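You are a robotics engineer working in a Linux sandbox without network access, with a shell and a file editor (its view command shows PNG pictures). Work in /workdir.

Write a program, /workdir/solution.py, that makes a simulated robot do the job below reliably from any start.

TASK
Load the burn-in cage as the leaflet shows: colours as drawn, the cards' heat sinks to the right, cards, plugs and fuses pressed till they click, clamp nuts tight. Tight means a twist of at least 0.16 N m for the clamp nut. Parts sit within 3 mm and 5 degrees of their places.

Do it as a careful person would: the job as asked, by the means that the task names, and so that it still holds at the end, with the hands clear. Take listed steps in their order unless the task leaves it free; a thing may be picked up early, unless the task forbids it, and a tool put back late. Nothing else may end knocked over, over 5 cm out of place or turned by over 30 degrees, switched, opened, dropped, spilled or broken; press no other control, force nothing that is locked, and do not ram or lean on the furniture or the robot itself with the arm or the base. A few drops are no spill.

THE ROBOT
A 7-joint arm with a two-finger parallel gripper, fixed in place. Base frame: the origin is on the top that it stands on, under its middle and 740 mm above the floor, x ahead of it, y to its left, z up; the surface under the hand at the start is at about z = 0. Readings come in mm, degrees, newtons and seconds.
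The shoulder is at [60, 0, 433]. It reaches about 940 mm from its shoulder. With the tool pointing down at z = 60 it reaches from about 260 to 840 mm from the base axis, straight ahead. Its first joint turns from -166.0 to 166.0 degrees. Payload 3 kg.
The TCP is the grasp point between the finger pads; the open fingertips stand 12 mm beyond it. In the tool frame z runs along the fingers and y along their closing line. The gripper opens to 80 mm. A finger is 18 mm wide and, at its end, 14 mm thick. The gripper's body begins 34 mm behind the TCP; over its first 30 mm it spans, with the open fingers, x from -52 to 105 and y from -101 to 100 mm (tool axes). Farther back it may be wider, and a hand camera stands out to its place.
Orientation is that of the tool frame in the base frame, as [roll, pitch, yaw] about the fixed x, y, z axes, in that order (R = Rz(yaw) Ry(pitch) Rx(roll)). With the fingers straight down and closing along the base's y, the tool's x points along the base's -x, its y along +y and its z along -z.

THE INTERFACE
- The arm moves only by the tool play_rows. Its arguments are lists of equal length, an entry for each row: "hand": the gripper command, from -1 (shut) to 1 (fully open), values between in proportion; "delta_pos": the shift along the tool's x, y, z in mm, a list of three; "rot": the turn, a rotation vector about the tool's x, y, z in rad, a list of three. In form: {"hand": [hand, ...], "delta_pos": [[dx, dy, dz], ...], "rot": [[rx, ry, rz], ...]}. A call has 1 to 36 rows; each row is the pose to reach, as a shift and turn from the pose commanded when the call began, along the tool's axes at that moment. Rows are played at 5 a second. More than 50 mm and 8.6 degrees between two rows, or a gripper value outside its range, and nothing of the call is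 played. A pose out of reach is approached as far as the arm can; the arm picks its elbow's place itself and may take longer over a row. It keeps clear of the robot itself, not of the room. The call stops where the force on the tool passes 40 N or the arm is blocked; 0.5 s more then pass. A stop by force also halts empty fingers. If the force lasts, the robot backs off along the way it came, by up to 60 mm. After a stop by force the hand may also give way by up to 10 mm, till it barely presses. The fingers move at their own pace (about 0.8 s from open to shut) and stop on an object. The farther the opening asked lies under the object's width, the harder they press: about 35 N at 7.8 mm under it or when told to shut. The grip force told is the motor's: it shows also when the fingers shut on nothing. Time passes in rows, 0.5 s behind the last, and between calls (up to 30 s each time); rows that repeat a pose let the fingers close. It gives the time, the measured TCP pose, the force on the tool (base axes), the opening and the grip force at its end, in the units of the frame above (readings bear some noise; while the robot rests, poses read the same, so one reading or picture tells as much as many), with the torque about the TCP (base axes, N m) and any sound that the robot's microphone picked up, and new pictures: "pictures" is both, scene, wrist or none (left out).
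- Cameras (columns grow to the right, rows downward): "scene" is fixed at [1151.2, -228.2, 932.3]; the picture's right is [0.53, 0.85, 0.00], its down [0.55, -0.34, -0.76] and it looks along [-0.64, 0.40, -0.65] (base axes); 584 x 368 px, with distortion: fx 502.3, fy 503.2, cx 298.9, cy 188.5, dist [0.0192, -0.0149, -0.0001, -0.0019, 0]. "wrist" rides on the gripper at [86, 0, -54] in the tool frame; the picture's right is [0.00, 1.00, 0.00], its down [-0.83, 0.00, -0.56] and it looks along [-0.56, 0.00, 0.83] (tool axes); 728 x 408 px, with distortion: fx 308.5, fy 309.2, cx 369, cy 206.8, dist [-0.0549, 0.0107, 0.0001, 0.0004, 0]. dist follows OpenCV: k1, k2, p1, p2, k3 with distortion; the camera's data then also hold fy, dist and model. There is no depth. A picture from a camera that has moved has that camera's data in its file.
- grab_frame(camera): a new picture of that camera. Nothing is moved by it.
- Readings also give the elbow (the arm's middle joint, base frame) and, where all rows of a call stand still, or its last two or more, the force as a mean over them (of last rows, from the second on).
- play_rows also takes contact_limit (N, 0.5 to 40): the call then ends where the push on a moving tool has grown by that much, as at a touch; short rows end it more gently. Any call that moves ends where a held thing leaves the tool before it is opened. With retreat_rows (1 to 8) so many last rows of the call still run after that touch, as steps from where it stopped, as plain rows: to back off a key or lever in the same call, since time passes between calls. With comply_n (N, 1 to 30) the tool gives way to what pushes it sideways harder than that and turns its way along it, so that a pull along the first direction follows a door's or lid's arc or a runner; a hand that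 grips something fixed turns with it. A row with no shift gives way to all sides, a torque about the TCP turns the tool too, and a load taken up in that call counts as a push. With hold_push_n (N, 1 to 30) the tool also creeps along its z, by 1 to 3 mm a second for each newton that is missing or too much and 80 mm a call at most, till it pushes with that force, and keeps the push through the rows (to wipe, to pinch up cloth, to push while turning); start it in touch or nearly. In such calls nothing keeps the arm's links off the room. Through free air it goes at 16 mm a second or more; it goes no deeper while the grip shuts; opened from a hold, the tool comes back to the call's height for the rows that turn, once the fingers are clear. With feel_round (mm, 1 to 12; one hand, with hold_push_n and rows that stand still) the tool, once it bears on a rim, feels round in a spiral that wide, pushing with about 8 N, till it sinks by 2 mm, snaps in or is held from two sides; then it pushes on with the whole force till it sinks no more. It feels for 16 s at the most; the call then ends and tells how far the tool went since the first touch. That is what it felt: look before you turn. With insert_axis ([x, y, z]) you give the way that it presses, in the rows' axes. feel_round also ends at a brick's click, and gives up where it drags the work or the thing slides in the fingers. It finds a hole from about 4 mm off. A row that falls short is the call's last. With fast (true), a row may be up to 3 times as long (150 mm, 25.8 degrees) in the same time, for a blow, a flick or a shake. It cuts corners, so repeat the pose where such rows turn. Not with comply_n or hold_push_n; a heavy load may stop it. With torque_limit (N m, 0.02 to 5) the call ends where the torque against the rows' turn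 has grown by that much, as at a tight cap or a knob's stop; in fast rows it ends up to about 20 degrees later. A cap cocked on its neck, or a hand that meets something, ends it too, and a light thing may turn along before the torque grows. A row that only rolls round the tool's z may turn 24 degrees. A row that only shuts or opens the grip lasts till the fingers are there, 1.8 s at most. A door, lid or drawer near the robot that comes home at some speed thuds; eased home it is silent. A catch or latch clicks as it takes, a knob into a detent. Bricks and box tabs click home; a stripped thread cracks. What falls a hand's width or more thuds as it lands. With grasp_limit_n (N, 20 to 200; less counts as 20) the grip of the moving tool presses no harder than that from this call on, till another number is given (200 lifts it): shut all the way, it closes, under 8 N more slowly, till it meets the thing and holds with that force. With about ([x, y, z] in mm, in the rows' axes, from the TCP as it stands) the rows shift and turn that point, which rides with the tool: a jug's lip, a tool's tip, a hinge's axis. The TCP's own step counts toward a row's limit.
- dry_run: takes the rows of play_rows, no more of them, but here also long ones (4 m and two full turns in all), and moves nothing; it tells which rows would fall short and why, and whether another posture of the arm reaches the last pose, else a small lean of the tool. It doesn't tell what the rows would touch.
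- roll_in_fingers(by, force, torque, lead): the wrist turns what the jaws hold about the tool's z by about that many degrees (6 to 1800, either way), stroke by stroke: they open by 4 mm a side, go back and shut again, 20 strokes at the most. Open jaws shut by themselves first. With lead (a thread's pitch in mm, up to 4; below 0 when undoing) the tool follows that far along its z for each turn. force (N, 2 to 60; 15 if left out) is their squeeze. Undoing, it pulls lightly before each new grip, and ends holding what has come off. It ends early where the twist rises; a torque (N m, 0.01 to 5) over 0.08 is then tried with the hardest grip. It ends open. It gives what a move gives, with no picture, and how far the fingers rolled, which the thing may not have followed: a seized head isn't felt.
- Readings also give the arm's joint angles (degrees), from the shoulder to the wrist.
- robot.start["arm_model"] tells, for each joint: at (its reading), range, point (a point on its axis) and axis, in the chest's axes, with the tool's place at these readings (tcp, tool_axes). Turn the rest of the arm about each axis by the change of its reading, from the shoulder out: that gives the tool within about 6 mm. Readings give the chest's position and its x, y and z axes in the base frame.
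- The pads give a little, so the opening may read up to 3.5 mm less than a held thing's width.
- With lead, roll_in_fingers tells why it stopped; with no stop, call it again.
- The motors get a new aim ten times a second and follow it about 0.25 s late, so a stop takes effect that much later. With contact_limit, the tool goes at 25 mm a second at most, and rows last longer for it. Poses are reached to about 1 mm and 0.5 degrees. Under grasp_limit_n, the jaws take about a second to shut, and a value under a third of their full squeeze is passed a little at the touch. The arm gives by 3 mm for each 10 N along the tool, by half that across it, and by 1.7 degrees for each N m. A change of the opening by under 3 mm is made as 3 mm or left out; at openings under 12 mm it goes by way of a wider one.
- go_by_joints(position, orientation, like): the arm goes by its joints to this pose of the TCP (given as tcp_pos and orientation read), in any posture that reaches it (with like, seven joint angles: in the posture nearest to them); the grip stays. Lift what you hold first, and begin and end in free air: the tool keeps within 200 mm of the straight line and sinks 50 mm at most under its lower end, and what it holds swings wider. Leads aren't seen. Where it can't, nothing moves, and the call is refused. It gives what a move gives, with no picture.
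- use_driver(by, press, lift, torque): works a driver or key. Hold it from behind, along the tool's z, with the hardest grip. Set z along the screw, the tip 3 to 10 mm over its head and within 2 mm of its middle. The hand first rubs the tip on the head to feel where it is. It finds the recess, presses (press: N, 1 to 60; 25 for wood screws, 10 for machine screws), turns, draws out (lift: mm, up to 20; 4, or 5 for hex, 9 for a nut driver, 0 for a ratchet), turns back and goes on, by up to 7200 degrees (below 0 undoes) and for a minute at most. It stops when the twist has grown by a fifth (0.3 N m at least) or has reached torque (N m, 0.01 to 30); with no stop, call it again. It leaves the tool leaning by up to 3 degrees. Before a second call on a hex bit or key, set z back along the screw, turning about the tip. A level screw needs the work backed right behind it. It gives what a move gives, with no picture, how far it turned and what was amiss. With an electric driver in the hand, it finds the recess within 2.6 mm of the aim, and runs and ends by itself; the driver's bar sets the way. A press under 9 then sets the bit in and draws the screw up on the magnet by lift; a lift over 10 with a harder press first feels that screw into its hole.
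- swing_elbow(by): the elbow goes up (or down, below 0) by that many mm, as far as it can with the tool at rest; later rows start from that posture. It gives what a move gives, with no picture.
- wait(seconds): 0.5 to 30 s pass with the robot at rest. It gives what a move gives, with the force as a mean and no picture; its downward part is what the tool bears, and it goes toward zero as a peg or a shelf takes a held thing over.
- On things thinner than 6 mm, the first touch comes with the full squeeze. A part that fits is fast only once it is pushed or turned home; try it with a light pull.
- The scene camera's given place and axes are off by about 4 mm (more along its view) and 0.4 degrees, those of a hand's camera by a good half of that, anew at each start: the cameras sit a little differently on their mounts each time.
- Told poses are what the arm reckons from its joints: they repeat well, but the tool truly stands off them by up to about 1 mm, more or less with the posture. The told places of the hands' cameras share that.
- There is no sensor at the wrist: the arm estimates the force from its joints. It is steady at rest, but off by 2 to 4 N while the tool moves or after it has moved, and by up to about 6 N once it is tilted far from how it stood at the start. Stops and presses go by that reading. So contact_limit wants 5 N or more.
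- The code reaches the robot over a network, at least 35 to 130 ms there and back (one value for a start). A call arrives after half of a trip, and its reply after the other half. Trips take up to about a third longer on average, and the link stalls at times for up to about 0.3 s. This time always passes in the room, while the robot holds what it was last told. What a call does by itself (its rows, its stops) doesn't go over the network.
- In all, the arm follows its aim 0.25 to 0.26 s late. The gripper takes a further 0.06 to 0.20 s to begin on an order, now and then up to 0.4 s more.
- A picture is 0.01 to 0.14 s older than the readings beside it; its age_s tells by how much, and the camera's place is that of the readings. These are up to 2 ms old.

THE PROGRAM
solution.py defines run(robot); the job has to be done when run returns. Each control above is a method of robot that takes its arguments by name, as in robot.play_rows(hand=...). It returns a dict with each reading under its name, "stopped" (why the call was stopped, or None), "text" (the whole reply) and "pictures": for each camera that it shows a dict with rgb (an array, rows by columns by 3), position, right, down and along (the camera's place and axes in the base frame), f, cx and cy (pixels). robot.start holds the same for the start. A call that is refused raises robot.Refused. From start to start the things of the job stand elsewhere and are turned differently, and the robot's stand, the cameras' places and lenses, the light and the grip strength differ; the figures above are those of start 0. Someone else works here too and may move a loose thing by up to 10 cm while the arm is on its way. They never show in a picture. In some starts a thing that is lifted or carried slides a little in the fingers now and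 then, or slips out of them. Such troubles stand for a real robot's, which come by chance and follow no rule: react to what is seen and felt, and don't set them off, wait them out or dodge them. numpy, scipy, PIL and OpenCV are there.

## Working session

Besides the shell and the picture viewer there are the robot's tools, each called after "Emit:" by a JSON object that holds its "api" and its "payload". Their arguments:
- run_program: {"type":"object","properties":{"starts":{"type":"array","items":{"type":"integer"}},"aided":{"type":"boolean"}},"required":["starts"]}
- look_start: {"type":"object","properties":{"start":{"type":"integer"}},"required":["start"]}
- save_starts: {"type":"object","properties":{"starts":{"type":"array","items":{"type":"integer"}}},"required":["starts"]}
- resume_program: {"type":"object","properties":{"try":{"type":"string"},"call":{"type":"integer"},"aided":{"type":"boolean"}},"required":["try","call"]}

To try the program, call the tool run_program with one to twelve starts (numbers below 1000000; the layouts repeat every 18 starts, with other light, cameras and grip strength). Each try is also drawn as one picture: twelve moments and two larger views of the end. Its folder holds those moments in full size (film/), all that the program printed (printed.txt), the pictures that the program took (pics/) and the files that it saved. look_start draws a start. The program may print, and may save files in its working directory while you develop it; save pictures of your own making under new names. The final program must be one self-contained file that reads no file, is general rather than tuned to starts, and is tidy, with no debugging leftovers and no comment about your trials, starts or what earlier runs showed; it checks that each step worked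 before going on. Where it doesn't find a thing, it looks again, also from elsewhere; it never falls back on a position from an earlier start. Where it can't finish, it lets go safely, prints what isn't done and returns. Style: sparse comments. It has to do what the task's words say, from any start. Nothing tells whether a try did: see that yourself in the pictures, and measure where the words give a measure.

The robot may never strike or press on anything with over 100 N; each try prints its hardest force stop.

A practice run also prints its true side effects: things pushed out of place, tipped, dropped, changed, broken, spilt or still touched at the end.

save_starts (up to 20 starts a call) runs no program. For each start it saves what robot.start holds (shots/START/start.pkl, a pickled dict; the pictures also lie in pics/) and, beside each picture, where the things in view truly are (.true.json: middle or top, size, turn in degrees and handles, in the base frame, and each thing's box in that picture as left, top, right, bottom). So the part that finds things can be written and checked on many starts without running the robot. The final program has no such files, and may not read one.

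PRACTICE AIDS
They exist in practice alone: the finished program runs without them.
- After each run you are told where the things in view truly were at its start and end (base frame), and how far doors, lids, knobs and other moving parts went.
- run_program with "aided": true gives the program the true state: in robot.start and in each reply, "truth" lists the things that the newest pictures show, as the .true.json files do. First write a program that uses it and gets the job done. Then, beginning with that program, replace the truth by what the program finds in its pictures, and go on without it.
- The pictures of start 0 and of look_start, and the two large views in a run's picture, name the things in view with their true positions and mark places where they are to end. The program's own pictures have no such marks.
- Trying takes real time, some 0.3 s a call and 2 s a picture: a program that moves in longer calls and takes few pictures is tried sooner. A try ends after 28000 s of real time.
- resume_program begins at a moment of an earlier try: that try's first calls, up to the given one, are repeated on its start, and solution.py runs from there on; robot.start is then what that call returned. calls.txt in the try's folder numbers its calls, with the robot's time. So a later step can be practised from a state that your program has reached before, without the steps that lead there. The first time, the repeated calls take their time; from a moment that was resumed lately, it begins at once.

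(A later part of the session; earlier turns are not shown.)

```bash
cd /workdir && ls && wc -l src/*.py && cat build.py hook.py
```

```text
build.py
cardholds.pkl
d1.py
d10.py
d11.py
d12.py
d13.py
d14.py
d15.py
d16.py
d17.py
d18.py
d19.py
d2.py
d20.py
d21.py
d22.py
d23.py
d24.py
d25.py
d3.py
d4.py
d5.py
d6.py
d7.py
d8.py
d9.py
dev.py
e1.py
e2.py
e3.py
e4.py
e5.py
ed.py
ev_board.py
ev_cardhold.py
ev_find.py
ev_flip.py
ev_guide.py
ev_guide2.py
ev_holds.pkl
ev_holds.py
ev_plan.py
ev_route.py
ev_shove.py
ev_sits.py
fallen.pkl
gcases.pkl
holds.pkl
hook.py
k1.py
kits.pkl
lib0.py
lint.py
m1.py
m2.py
m3.py
m4.py
mk_cardholds.py
mk_fallen.py
mk_holds.py
mont.py
nt.sh
pics
runs
sh_holds.py
shots
solution.py
src
src_bak1
src_bak2
src_bak3
start0
sub.py
t1.py
t2_.py
t_.py
tools.py
tr.sh
v
v1.py
why.py
x_arm.py
x_drop.py
x_dropg.py
   104 src/a_geometry.py
   289 src/b_vision.py
   117 src/c_body.py
   233 src/d_kit.py
   266 src/e_arm.py
   166 src/f_find.py
   218 src/g1_parts.py
   102 src/g2_cards.py
   250 src/h_plan.py
   463 src/i_job.py
  2208 total
import sys,glob,pickle,base64
s=''.join(open(f).read() for f in sorted(glob.glob('/workdir/src/*.py')))+open('/workdir/hook.py').read()
if len(sys.argv)>2:
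    st=pickle.load(open(f'/workdir/runs/{sys.argv[1]}/states.pkl','rb'))[0][int(sys.argv[2])]
    s+=f'_STATE,_FIRST={base64.b64encode(pickle.dumps(st))!r},{sys.argv[2]}\n'
for f in sys.argv[3:]: s+=open(f).read()
open('/workdir/solution.py','w').write(s); compile(s,'s','exec')


import pickle as _pickle, time as _time, base64 as _b64, traceback as _tb
np.set_printoptions(suppress=True, precision=2, linewidth=220)
_KINDS = {k.label: k for k in [GUIDE, FUSE, BAR, NUT, *CARDS.values(), *PLUGS.values()]}
class _Spy:
    def __init__(s, robot):
        s._r, s.Refused, s.start, s.log, s.states, s.bases = robot, robot.Refused, dict(robot.start), [], {}, {}
        if 'arm_model' not in s.start:
            s.start['arm_model'] = dict(range=[[-164.0, 164.0], [-99.0, 99.0], [-164.0, 164.0], [6.0, 174.0], [-164.0, 164.0], [-33.0, 179.0], [-209.0, 119.0]], point=[[60., 0, 0]])
        s.log.append(('start', {}, s._lean(s.start))); s.f = open('trace.txt', 'w'); s.arm = None; s.n = _FIRST
    def _lean(s, r):
        r = dict(r); r['pictures'] = {k: {a: (cv2.imencode('.png', b)[1] if a == 'rgb' else b) for a, b in p.items()} for k, p in (r.get('pictures') or {}).items()}
        return r
    def __getattr__(s, name):
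        def call(**kw):
            s.n += 1
            try: r = getattr(s._r, name)(**kw)
            except s.Refused as e:
                s.log.append((name, kw, str(e))); print(s.n, name, 'REFUSED', e, file=s.f, flush=True); raise
            s.log.append((name, kw, s._lean(r)))
            a = s.arm
            if a and r.get('pictures'): s.bases[s.n] = (len(s.log) - 1, _dump(a))
            if 'tcp_pos' in r:
                P = (a.base if a else np.eye(4)) @ tool_pose(r)
                extra = [l for l in r['text'].split('\n') if not l.startswith(('chest', 'elbow', 'joints allow', 'tcp_pos', 'orientation', 'time', 'contact_force', 'torque', 'opening', 'grip_force', 'joint angles', 'mean force', 'pictures', 'truth'))]
                opts = {k: v for k, v in kw.items() if k not in ('hand', 'delta_pos', 'rot', 'position', 'orientation', 'like')}
                print(s.n, name[:4], f"t{r['time']:.0f}", P[:3, 3].round(1), 'F', np.round((a.base[:3, :3] if a else np.eye(3)) @ r['contact_force'], 0), 'o', r['opening'], 'q', np.round(r['joint angles']).astype(int), opts or '', '; '.join(extra)[:300], file=s.f, flush=True)
                if r.get('truth') and a and r.get('pictures') and a.parts:
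                    things = r['truth']['things'] if isinstance(r['truth'], dict) and 'things' in r['truth'] else r['truth']
                    try:
                        t = min(things, key=lambda t: norm(apply(a.base, t['centre']) - P[:3, 3]))
                        print('  T', t['name'], apply(a.base, t['centre']).round(1), round(wrap(t['yaw'] + heading(a.base[:, 0]))), t['tilt'], file=s.f, flush=True)
                    except Exception as e: print('  T?', e, file=s.f)
            return r
        return call
    def note(s, *a):
        print('#', *a, file=s.f, flush=True)
def note(*a):
    if a[0] == 'TROUBLE': print('!', _SPY.n, a[1])
    if _SPY: _SPY.note(*a)
def describe(st):
    T = st.tool; return f"{T[:3,3].round().astype(int).tolist()} yaw{heading(np.cross(T[:3,1],Z)*-1):.0f} lean{np.degrees(np.arcsin(-T[2,0])):.0f}/{np.degrees(np.arcsin(T[2,1])):.0f} w{st.grip.width:.0f}+{st.opening-st.grip.width:.0f} c{st.cost:.1f}"
def _dump(a):
    d = {k: v for k, v in vars(a).items() if k not in ('robot', 'reading', 'parts', 'held')}
    d['parts'] = [{**vars(p), 'kind': p.kind.label, 'views': []} for p in a.parts]
    d['held'] = a.parts.index(a.held) if a.held in a.parts else None
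    return copy.deepcopy(d)
def _load(a, d):
    d = dict(d); parts = []
    for v in d.pop('parts'):
        p = Part(_KINDS[v['kind']], v['pose']); vars(p).update({**v, 'kind': p.kind}); parts.append(p)
    held = d.pop('held'); vars(a).update(d); a.parts = parts; a.held = None if held is None else parts[held]
def checkpoint(job):
    _SPY.states[_SPY.n] = dict(arm=_dump(job.arm), todo=[(k.label, s) for k, s in job.todo], lodged=job.arm.parts.index(job.lodged) if job.lodged else None)
    note('CHECKPOINT', _SPY.n, 'step', 19 - len(job.todo))
def restore(job):
    if _STATE:
        d = _pickle.loads(_b64.b64decode(_STATE)); _load(job.arm, d['arm']); job.todo = [(_KINDS[k], s) for k, s in d['todo']]
        job.arm.fixtures['cage'] = CAGE_BOXES; job.lodged = None if d.get('lodged') is None else job.arm.parts[d['lodged']]
_SPY = None
_Arm_init = Arm.__init__
def _init(self, robot):
    _Arm_init(self, robot)
    if isinstance(robot, _Spy): robot.arm = self
Arm.__init__ = _init
_run = run
def run(robot):
    global _SPY
    _SPY = _Spy(robot); t = _time.process_time()
    try: _run(_SPY)
    except Exception: print(_tb.format_exc()[-(900 if 'subset done' not in _tb.format_exc() else 12):])
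    finally:
        _SPY.f.close(); _pickle.dump(_SPY.log, open('log.pkl', 'wb')); _pickle.dump((_SPY.states, _SPY.bases), open('states.pkl', 'wb')); print('calls', _SPY.n, 'cpu', round(_time.process_time() - t))
_STATE, _FIRST = None, 0
```

```bash
cd /workdir && cat src/i_job.py
```

```text
# ---------------------------------------------------------------- the job

NUT_TORQUE, NUT_PITCH = 0.28, 0.8
MOST_MOVES, MOST_MISHAPS = 24, 7
# Tries at setting a part in: a swing that it may have made in the fingers, and the radius to feel round in.
SEARCHES = {"card": [(0, 0), (2.5, 0), (-2.5, 0), (0, 2), (0, 3), (0, 4)], "other": [(0, 0), (0, 2), (0, 3), (0, 4), (0, 5)]}
WINDOW = (-520, 520, -320, 240)
ROUND = [(-340, -10), (-210, -10), (-290, 130), (-120, 150), (60, 215), (200, 150), (350, 130), (400, -70), (270, -110), (170, -60)]
WIDER_ROUND = [(-440, 60), (-330, 40), (-400, -170), (-240, -170), (-70, -190), (-50, 0), (50, 60), (100, -190), (180, 0), (300, 30),
               (320, -210), (460, -130), (460, 100), (280, 190)]


class Job:
    def __init__(self, robot):
        self.arm = Arm(robot)
        self.todo, self.cage = None, np.eye(4)
        self.way_back, self.lodged, self.felt_empty = None, None, False

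    @property
    def kind(self):
        return self.todo[0][0]

    @property
    def seat(self):
        return self.cage @ self.todo[0][1]

    # -- looking round

    def sweep(self, places, **options):
        views = (self.arm.look_at(np.array([x, y, 15.0]), 250, **options) for x, y in places)
        return [view for view in views if view]

    def views_of(self, point, sides=(90, 270)):
        views = (self.arm.look_at(point, 230, side + np.array(both_ways(25, 50))) for side in sides)
        return [view for view in views if view]

    def prepare(self):
        arm = self.arm
        views = locate_kit(arm) + self.sweep(ROUND, square=3)
        self.todo = seats(*self.read_leaflet(views))
        self.take_stock(views)
        stored = [part for part in arm.parts if part.upright]
        arm.fixtures["holders"] = np.array([B for part in stored for B in holder_boxes(part)]).reshape(-1, 4, 4)
        del arm.fixtures["unknown"]

    def read_leaflet(self, views):
        arm, sheet = self.arm, find_leaflet(views)
        for x in (100, -50, 250, -200):
            if sheet is None:
                views = views + self.sweep([(x, 230)], yaws=(60, 90, 120, 240, 270, 300))
                sheet = find_leaflet(views)
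        if sheet is None:
            raise Trouble("the leaflet was not found")
        arm.fixtures["leaflet"] = leaflet_boxes(sheet)
        readings = [found for found in (read_colours(view, sheet) for view in views) if found]
        for distance, leans in ((230, (-15, 0)), (260, (0, 15)), (210, (-30, -15)), (300, (15, 0, -15))):
            view = arm.look_at(apply(sheet, DRAWING_AT), distance, range(30, 151, 15), leans, square=1)
            found = view and read_colours(view, sheet)
            if found in readings:
                return found
            readings += [found] if found else []
        if not readings:
            raise Trouble("the leaflet could not be read")
        return max(readings, key=readings.count)

    def loose(self, kind):
        return [part for part in self.arm.parts if part.kind is kind and not part.seated]

    def missing(self):
        wanted = collections.Counter(kind for kind, _ in self.todo)
        return [kind for kind in wanted for _ in range(wanted[kind] - len(self.loose(kind)))]

    def take_stock(self, views=None):
        """Finds all loose parts anew, and looks from more places if one of them does not show."""
        arm, views = self.arm, views or self.sweep(ROUND, square=3)
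        arm.parts = [part for part in arm.parts if part.seated] + [self.lodged] * bool(self.lodged)
        for places in ([], WIDER_ROUND):
            if self.missing():
                views = views + self.sweep(places, leans=(-15, -30, 0))
                arm.parts += find_parts(self.missing(), views, WINDOW, arm.parts, arm.fixtures["leaflet"])
                for kind in self.missing():
                    arm.parts += self.find_fallen_card(kind, views) if kind.name == "card" else []
        arm.fixtures["clutter"] = find_clutter(views, arm.parts)
        note("stock", len(arm.parts), *[f"{p.kind.label[0] + p.kind.name[0]}{p.pose[:3, 3].round().astype(int).tolist()}{p.score:.2f}".replace(' ', '') for p in arm.parts if not p.seated])

    def find_fallen_card(self, kind, views):
        arm, found = self.arm, []
        for handle in Clues(kind, views, arm.parts, arm.fixtures).handles(WINDOW, 3):
            found.append(fit_fallen_card(kind, handle, views + self.views_of(handle, (90, 210, 330)), arm.parts, arm.fixtures))
            note("fallen", kind.label, handle, found[-1].pose[:3, 3], found[-1].pose[2, :3], round(found[-1].score, 2))
            if found[-1].score > 0.58:
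                break
        return [part for part in sorted(found, key=lambda part: -part.score)[:1] if part.score > 0.48]

    def sight(self, part, views):
        """Refits a part that lies under the camera and tells how far its pose changed."""
        blockers = blockers_near(self.arm.parts, part.pose, part)
        pose, share = fit_resting(part.kind, part.pose, views + part.views * part.askew, blockers)
        if part.askew:
            share = fit_part(part.kind, pose, views, (0.3,) * 6, (2,), blockers)[1]
        if share < 0.7:
            farther = fit_resting(part.kind, part.pose, views, blockers, (20, 14, 10, 6, 4, 3, 2))
            if farther[1] > share + 0.2:
                (pose, share), part.views = farther, []
        if part.kind is GUIDE:
            pose = right_way_round(GUIDE, pose, views + part.views, blockers)
        change = gap(pose, part.pose)
        note("sight", part.kind.label, pose[:3, 3], np.array(change), round(share, 2))
        if share < 0.42:
            raise Trouble(f"the {part.kind.label} is not where it was")
        part.pose = pose
        return change

    def sits(self, kind, seat, heights, views):
        """The height at which these views show a part of this kind in its place, or None."""
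        blockers = [p.blocker for p in self.arm.parts if p.seated]
        fits = [fit_part(kind, up(height, seat), views, (1, 1, 1, 1.5, 1.5, 1.5), (5, 3, 2, 2), blockers) for height in heights]
        pose, share = max(fits, key=lambda found: found[1])
        aside, height = norm((pose - seat)[:2, 3]), (pose - seat)[2, 3]
        note("sits", kind.label, (pose - seat)[:3, 3], rotation_of(inverse(seat) @ pose), round(share, 2))
        if share > 0.6 and aside < 2.8 and min(heights) - 2.5 < height < max(heights) + 2.5 and gap(pose, seat)[1] < 5:
            return height
        return None

    # -- picking up

    def pick(self, part, take):
        """Takes a part; gives up without a touch, for a new plan, if it lies otherwise than was planned for."""
        arm, offset = self.arm, inverse(part.pose) @ take.tool
        above = max(part.top + 30 - take.tool[2, 3], 60)
        arm.travel(backed(arm.headroom(take.tool, take.joints, (above + 10, above)), take.tool), take.joints)
        arm.width = max(take.opening, 50)
        views = [arm.look()]
        distance, angle = self.sight(part, views)
        if distance > 2.5 or angle > 6 and part.kind is not NUT:
            return False
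        arm.width = take.opening
        views.append(arm.look(backed(50 if part.askew else 26, part.pose @ offset)))
        self.sight(part, views)
        tool = part.pose @ offset
        arm.failures.append(tool)
        if not arm.line(tool, 5, contact_limit=7):
            if arm.pose[2, 3] > tool[2, 3] + 1.6:
                raise Trouble(f"the fingers met something at the {part.kind.label}")
            arm.line(tool)
        if not max(take.grip.settled.width - 3.6, 0.3) < arm.grip(0) < take.grip.width + 1.5:
            arm.grip(take.opening)
            raise Trouble(f"the {part.kind.label} was not gripped well")
        miss = inverse(arm.pose) @ tool
        arm.held, arm.held_width, part.views = part, min(arm.reading["opening"], take.grip.settled.width), []
        arm.hold = take.grip.settled.pose @ inverse(nudge(np.r_[miss[0, 3], 0, miss[2, 3], 0, rotation_of(miss)[1], 0]))
        back = Stance(take.grip, tool @ inverse(take.grip.pose), take.joints, take.opening, 0.0)
        self.way_back = None if part.askew or take.grip.settled.width != take.grip.width else Move(0, None, back, back.pose)
        if part.askew and not arm.line(backed(30, arm.aim), 5, 0, contact_limit=18) and not arm.line(up(30, arm.aim), 5, 0, contact_limit=18):
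            self.let_go(take.opening, self.held_pose())
            raise Trouble(f"the {part.kind.label} is stuck")
        self.rise(part.kind.clear + 40, part.kind.clear + 20)
        arm.failures.pop()
        return True

    def rise(self, height, least=None):
        """Goes straight up, slowly at first; as little as least will do where the arm is cramped."""
        arm = self.arm
        height = arm.headroom(arm.aim, arm.joints, np.linspace(least or height, height, 3))
        heights = [h for h in (3, 8, 15, 25, 40, 60, 80, 100, 125) if h < height] + [height]
        if not arm.play([(up if arm.held else backed)(h, arm.aim) for h in heights]):
            raise Trouble("the hand was stopped on its way up")

    def check_hold(self, view):
        arm = self.arm
        hold, share = fit_held(arm.held.kind, arm.hold, view)
        note("hold", arm.held.kind.label, (inverse(hold) @ arm.hold @ (0, 0, 8, 1))[[0, 2]] - (0, 8), round(rotation_of(inverse(hold) @ arm.hold)[1], 1), round(share, 2))
        if share > 0.45:
            arm.hold = hold

    # -- setting down

    def held_pose(self):
        return self.arm.pose @ inverse(self.arm.hold)

    def let_go(self, opening, pose):
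        arm = self.arm
        arm.grip(opening)
        arm.held.pose, arm.held = pose, None

    def set_down(self, move, leeway=4.0):
        """Lowers the held part till it touches; a card that is let go on its edge then tips over."""
        arm, put = self.arm, move.put
        tipping = arm.held.kind.name == "card" and move is not self.way_back
        clear = 12 + arm.held.kind.clear * (move is self.way_back)
        height = arm.headroom(put.pose @ arm.hold, put.joints, (clear + 35, clear + 20))
        arm.travel(up(height, put.pose) @ arm.hold, put.joints)
        self.check_hold(arm.look())
        arm.line(up(clear, put.pose) @ arm.hold, 15, 0)
        for _ in range(2):
            arm.line(up(-2.5 - 8 * tipping, put.pose) @ arm.hold, 2, contact_limit=5)
            landed = self.held_pose()
            note("set down", landed[:3, 3] - put.pose[:3, 3])
            if landed[2, 3] < put.pose[2, 3] + leeway + 8 * tipping:
                part = arm.held
                self.let_go(80 if tipping else put.opening, shift(*(landed - put.pose)[:2, 3]) @ move.rest)
                above = max(part.top + 25 - arm.aim[2, 3], 30)
                return self.rise(above + (30 if tipping else 15), above)
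        self.rise(clear + 20)
        raise Trouble("something lies where a part was to be set down")

    def true_seat(self, views):
        """The due seat as these views of the board show it; all seats follow a cage that has been pushed."""
        arm, seated = self.arm, [part for part in self.arm.parts if part.seated]
        views = [view.without([apply(self.held_pose(), arm.held.kind.shape.corners)] if arm.held else []) for view in views]
        blockers = [part.blocker for part in seated]
        origin, _, share = fit_board(views, (1, 1, 0.4, 0.02, 0.02, 0.3), (4, 3, 2, 2), blockers, self.cage)
        if share < 0.8:
            far, _, far_share = fit_board(views, (6, 6, 0.4, 0.02, 0.02, 3), (16, 12, 9, 6, 4, 3, 2, 2), blockers, self.cage)
            origin, share = (far, far_share) if far_share > max(share + 0.1, 0.6) else (origin, share)
        note("board", (origin @ self.todo[0][1] - self.seat)[:3, 3], rotation_of(origin)[2].round(2), round(share, 2))
        if share > 0.7 and np.any(np.array(gap(origin, self.cage)) > (1.5, 0.6)):
            cage = shift(*origin[:2, 3]) @ turn(Z, heading(origin[:, 0]))
            for part in seated:
                part.pose = cage @ inverse(self.cage) @ part.pose
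            self.cage, arm.fixtures["cage"] = cage, carry(cage, CAGE_BOXES)
            note("cage moved", cage[:2, 3], heading(cage[:, 0]))
        return origin @ self.todo[0][1] if share > 0.4 else self.seat

    def set_in(self, put):
        """Lowers the held part into its place, drives it home where the grip allows, lets go and rises."""
        arm, part, kind, target = self.arm, self.arm.held, self.arm.held.kind, self.seat
        release = put.pose[2, 3] - target[2, 3]
        turned = inverse(up(release, target)) @ put.pose
        lowest, entered = (release, release + 2) if release > kind.proud + 1 else (kind.proud - 4, kind.entered)

        def tool(height, swing=0.0):
            return up(height, target) @ turned @ arm.hold @ slide(np.r_[0, 0, 0, swing * Y])

        def height():
            return self.held_pose()[2, 3] - target[2, 3]

        arm.travel(tool(arm.headroom(tool(0), put.joints, kind.clear + np.array([55, 40, 20]))), put.joints)
        arm.failures.append(put.tool)
        view, clicks = arm.look(), arm.clicks
        self.check_hold(view)
        target = self.true_seat([view])
        for swing, radius in SEARCHES.get(kind.name, SEARCHES["other"]):
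            view = arm.look(tool(kind.clear + 12), 15)
            self.check_hold(view)
            target = self.true_seat([view])
            distance, angle = gap(arm.hold, put.grip.pose)
            if distance > 3 or angle > 4:
                if not stance(arm, Grip(arm.hold, put.grip.width, 0, True), up(release, self.seat) @ turned, arm.obstacles()):
                    raise Trouble(f"the {kind.label} has slid too far in the fingers")
            arm.line(tool(kind.clear + 4, swing), 5)
            arm.line(tool(lowest, swing), 2, contact_limit=7)
            note("set in", kind.label, (self.held_pose() - target)[:3, 3])
            if radius and entered < height() < kind.clear + 2:
                arm.play([arm.aim] * 3, hold_push_n=8, feel_round=radius, insert_axis=(-arm.aim[2, :3]).tolist())
                note("felt", (self.held_pose() - target)[:3, 3])
            if height() < entered + 0.12 * radius:
                break
        else:
            raise Trouble(f"the {kind.label} did not go in")
        arm.failures.pop()
        if kind.clicks and release < 1 and arm.clicks == clicks:
            arm.line(up(-11 - height(), arm.aim), 1.5, 0, contact_limit=25)
            note("pushed", height(), arm.clicks - clicks)
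        part.home = arm.clicks > clicks and height() < 2 if kind.clicks else kind is not NUT
        if kind is NUT:
            arm.held = None
            return self.tighten(part)
        self.let_go(put.opening, up(height(), self.seat) @ turned)
        self.rise(28)

    def press(self, part, seat):
        """Presses a part that has been set in with the shut fingers till it clicks."""
        arm, clicks, depth = self.arm, self.arm.clicks, np.inf
        top = (part.kind.boxes[:, 2, 3] + part.kind.boxes[:, 3, 2]).max()
        clear = max(part.kind.proud, (part.pose - seat)[2, 3]) + 10
        for spot in np.outer((0, -6, 6), X if part.kind is FUSE else Y):
            obstacles, options = arm.obstacles(without=part), []
            for yaw, lean in itertools.product(range(0, 360, 15), both_ways(8, 16)):
                grip = Grip(hand_down(spot + (top + 12 + abs(lean) / 8) * Z, yaw, lean), 0, abs(lean) / 3, True)
                options.append(stance(arm, grip, seat, obstacles, gap(seat @ grip.pose, arm.aim)[1] / 20))
            way = cheapest(options)
            if not way:
                continue
            note("press way", describe(way))
            arm.grip(0)
            if np.any(np.array(gap(up(clear, way.tool), arm.aim)) > (50, 10)):
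                arm.travel(up(clear + 25, way.tool), way.joints)
            arm.line(up(clear, way.tool), 10)
            for force in (10, 22, 35):
                arm.line(up(-15, way.tool), 1.5, 0, contact_limit=force)
                depth = arm.pose[2, 3] - way.tool[2, 3]
                note("press", force, round(depth, 1), arm.clicks - clicks)
                if arm.clicks > clicks or depth < -3 or depth > part.kind.proud + 4 and force > 20:
                    break
            self.rise(35)
            if arm.clicks > clicks or not -3 < depth < part.kind.proud + 4:
                break
        self.felt_empty = depth < -3 and arm.clicks == clicks
        if not (-5 < depth < 2.5 if arm.clicks > clicks else -3 < depth < 1):
            raise Trouble(f"the {part.kind.label} did not click home")
        part.home = True

    def reach_round(self, part):
        """Brings the open fingers round a nut that sits on its stud."""
        arm = self.arm
        way = taking(arm, NUT, NUT.grips[0], part.pose, arm.obstacles(without=part))
        if not way:
            raise Trouble("a nut on its stud is out of reach")
        arm.travel(up(50, way.tool), way.joints)
        arm.width = way.opening
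        if not arm.line(way.tool, 5, contact_limit=7):
            raise Trouble("the fingers met something at a nut")

    def tighten(self, part):
        arm = self.arm
        for _ in range(4):
            arm.call("roll_in_fingers", by=1800, force=20, torque=NUT_TORQUE, lead=NUT_PITCH)
            arm.aim, arm.width = arm.pose, arm.reading["opening"]
            note("rolled", arm.reading["fingers rolled"], arm.pose[2, 3].round(1), arm.reading["stopped"])
            part.home = "torque asked for" in arm.reading["text"]
            if part.home:
                break
        self.rise(35)
        if not part.home:
            raise Trouble("a nut did not come tight")

    # -- the steps

    def plan(self):
        """The next move for one of the like steps that are due, which becomes the first; fallen parts go first."""
        for step in [step for step in self.todo if step[0].name == self.kind.name]:
            kind, seat = step[0], self.cage @ step[1]
            parts = self.loose(kind)
            fallen = [p for p in parts if inside(p.pose[:3, 3], BOARD_EDGE) > -15 or kind.name == "card" and not p.upright]
            for choice, skewed in itertools.product((fallen, [p for p in parts if p not in fallen]), (False, True)):
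                part, move = choose_move(self.arm, choice, seat, skewed)
                if move:
                    note("move", kind.label, round(move.cost), describe(move.take), describe(move.put))
                    self.todo.sort(key=lambda other: other is not step)
                    return part, move
        return None, None

    def shove(self):
        """Pushes a part that is due but cannot be gripped to another place."""
        arm, kind = self.arm, self.kind
        stroke = cheapest(way_to_shove(arm, part) for part in self.loose(kind))
        if not stroke:
            raise Trouble(f"no {kind.label} was found within reach")
        note("shove", describe(stroke.take), describe(stroke.put))
        arm.failures.append(stroke.take.tool)
        arm.grip(0)
        arm.travel(backed(60, stroke.take.tool), stroke.take.joints)
        if arm.line(stroke.take.tool, 5, contact_limit=6):
            arm.line(stroke.put.tool, 4, contact_limit=9)

    def advance(self):
        """Makes one move toward a step's end and tells whether the step is done."""
        arm, part, self.lodged = self.arm, self.lodged, None
        if not part:
            part, move = self.plan()
            if not move:
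                self.shove()
                raise Trouble(f"no {self.kind.label} lay where it could be gripped")
            if not self.pick(part, move.take):
                return False
            if move.rest is not None:
                self.set_down(move)
                if part.kind.name == "card":
                    self.take_stock()
                return False
            self.set_in(move.put)
        kind, seat = self.kind, self.seat
        if kind.clicks and not part.home:
            self.press(part, seat)
        if kind is NUT and not part.home:
            self.reach_round(part)
            self.tighten(part)
        part.pose = seat
        view = arm.look(up(arm.headroom(arm.aim, arm.joints, (45, 30, 15)), arm.aim))
        if self.sits(kind, seat, [0], [view]) is None and self.sits(kind, seat, [0], self.views_of(seat[:3, 3])) is None:
            raise Trouble(f"the {kind.label} does not sit right")
        part.seated = True
        return True

    def put_away(self):
        """Sets the held part down where it was taken or else in a free place."""
        arm = self.arm
        moves = Planner(arm, arm.held, None).ways_to_lay_down(Grip(arm.hold, arm.held_width, 0, False))
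        for move, leeway in zip([self.way_back] * bool(self.way_back) + moves, (4, 8, 15, 25)):
            with contextlib.suppress(Trouble):
                return self.set_down(move, leeway)
            if not arm.held or arm.slipped:
                break
        raise Trouble("a part could not be set down")

    def free_hand(self):
        """Rises with open fingers, after setting down what they still hold."""
        arm = self.arm
        arm.aim = arm.pose
        if arm.slipped:
            self.let_go(arm.held_width + 8, arm.held.pose)
        least = arm.held.kind.clear + 20 if arm.held and arm.pose[2, 3] < 160 else 20
        self.rise(np.clip(190 - arm.aim[2, 3], least, 90), least)
        if arm.held:
            self.put_away()
            self.rise(40, 10)
        arm.grip(80)

    def recover(self):
        """Finds out anew where the parts are; the one at work may be in its place already."""
        self.free_hand()
        kind, views = self.kind, self.views_of(self.seat[:3, 3])
        height = self.sits(kind, self.true_seat(views), {0, kind.proud, *kind.releases}, views)
        self.lodged = None if height is None or self.felt_empty else Part(kind, up(height, self.seat))
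        self.felt_empty = False
        self.take_stock()

    def do_step(self):
        mishaps, troubled = 0, False
        for _ in range(MOST_MOVES):
            try:
                if troubled:
                    self.recover()
                troubled = False
                checkpoint(self)
                if self.advance():
                    return
            except Trouble as trouble:
                note("TROUBLE", trouble)
                mishaps, troubled = mishaps + 1, True
                if mishaps > MOST_MISHAPS:
                    raise
        raise Trouble(f"the {self.kind.label} could not be brought to its place")

    def work(self):
        for attempts_left in (2, 1, 0) if self.todo is None else ():
            try:
                self.prepare()
                break
            except Trouble:
                if not attempts_left:
                    raise
                self.free_hand()
        while self.todo:
            self.do_step()
            del self.todo[0]


def run(robot):
    job = Job(robot)
    restore(job)
    try:
        job.work()
        print("The cage is loaded.")
    except Trouble as trouble:
        undone = ", ".join(kind.label for kind, _ in job.todo) if job.todo else "all steps"
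        print(f"Stopped because {trouble}. Not done: {undone}.")
    for _ in range(2):
        with contextlib.suppress(Trouble):
            return job.free_hand()
```

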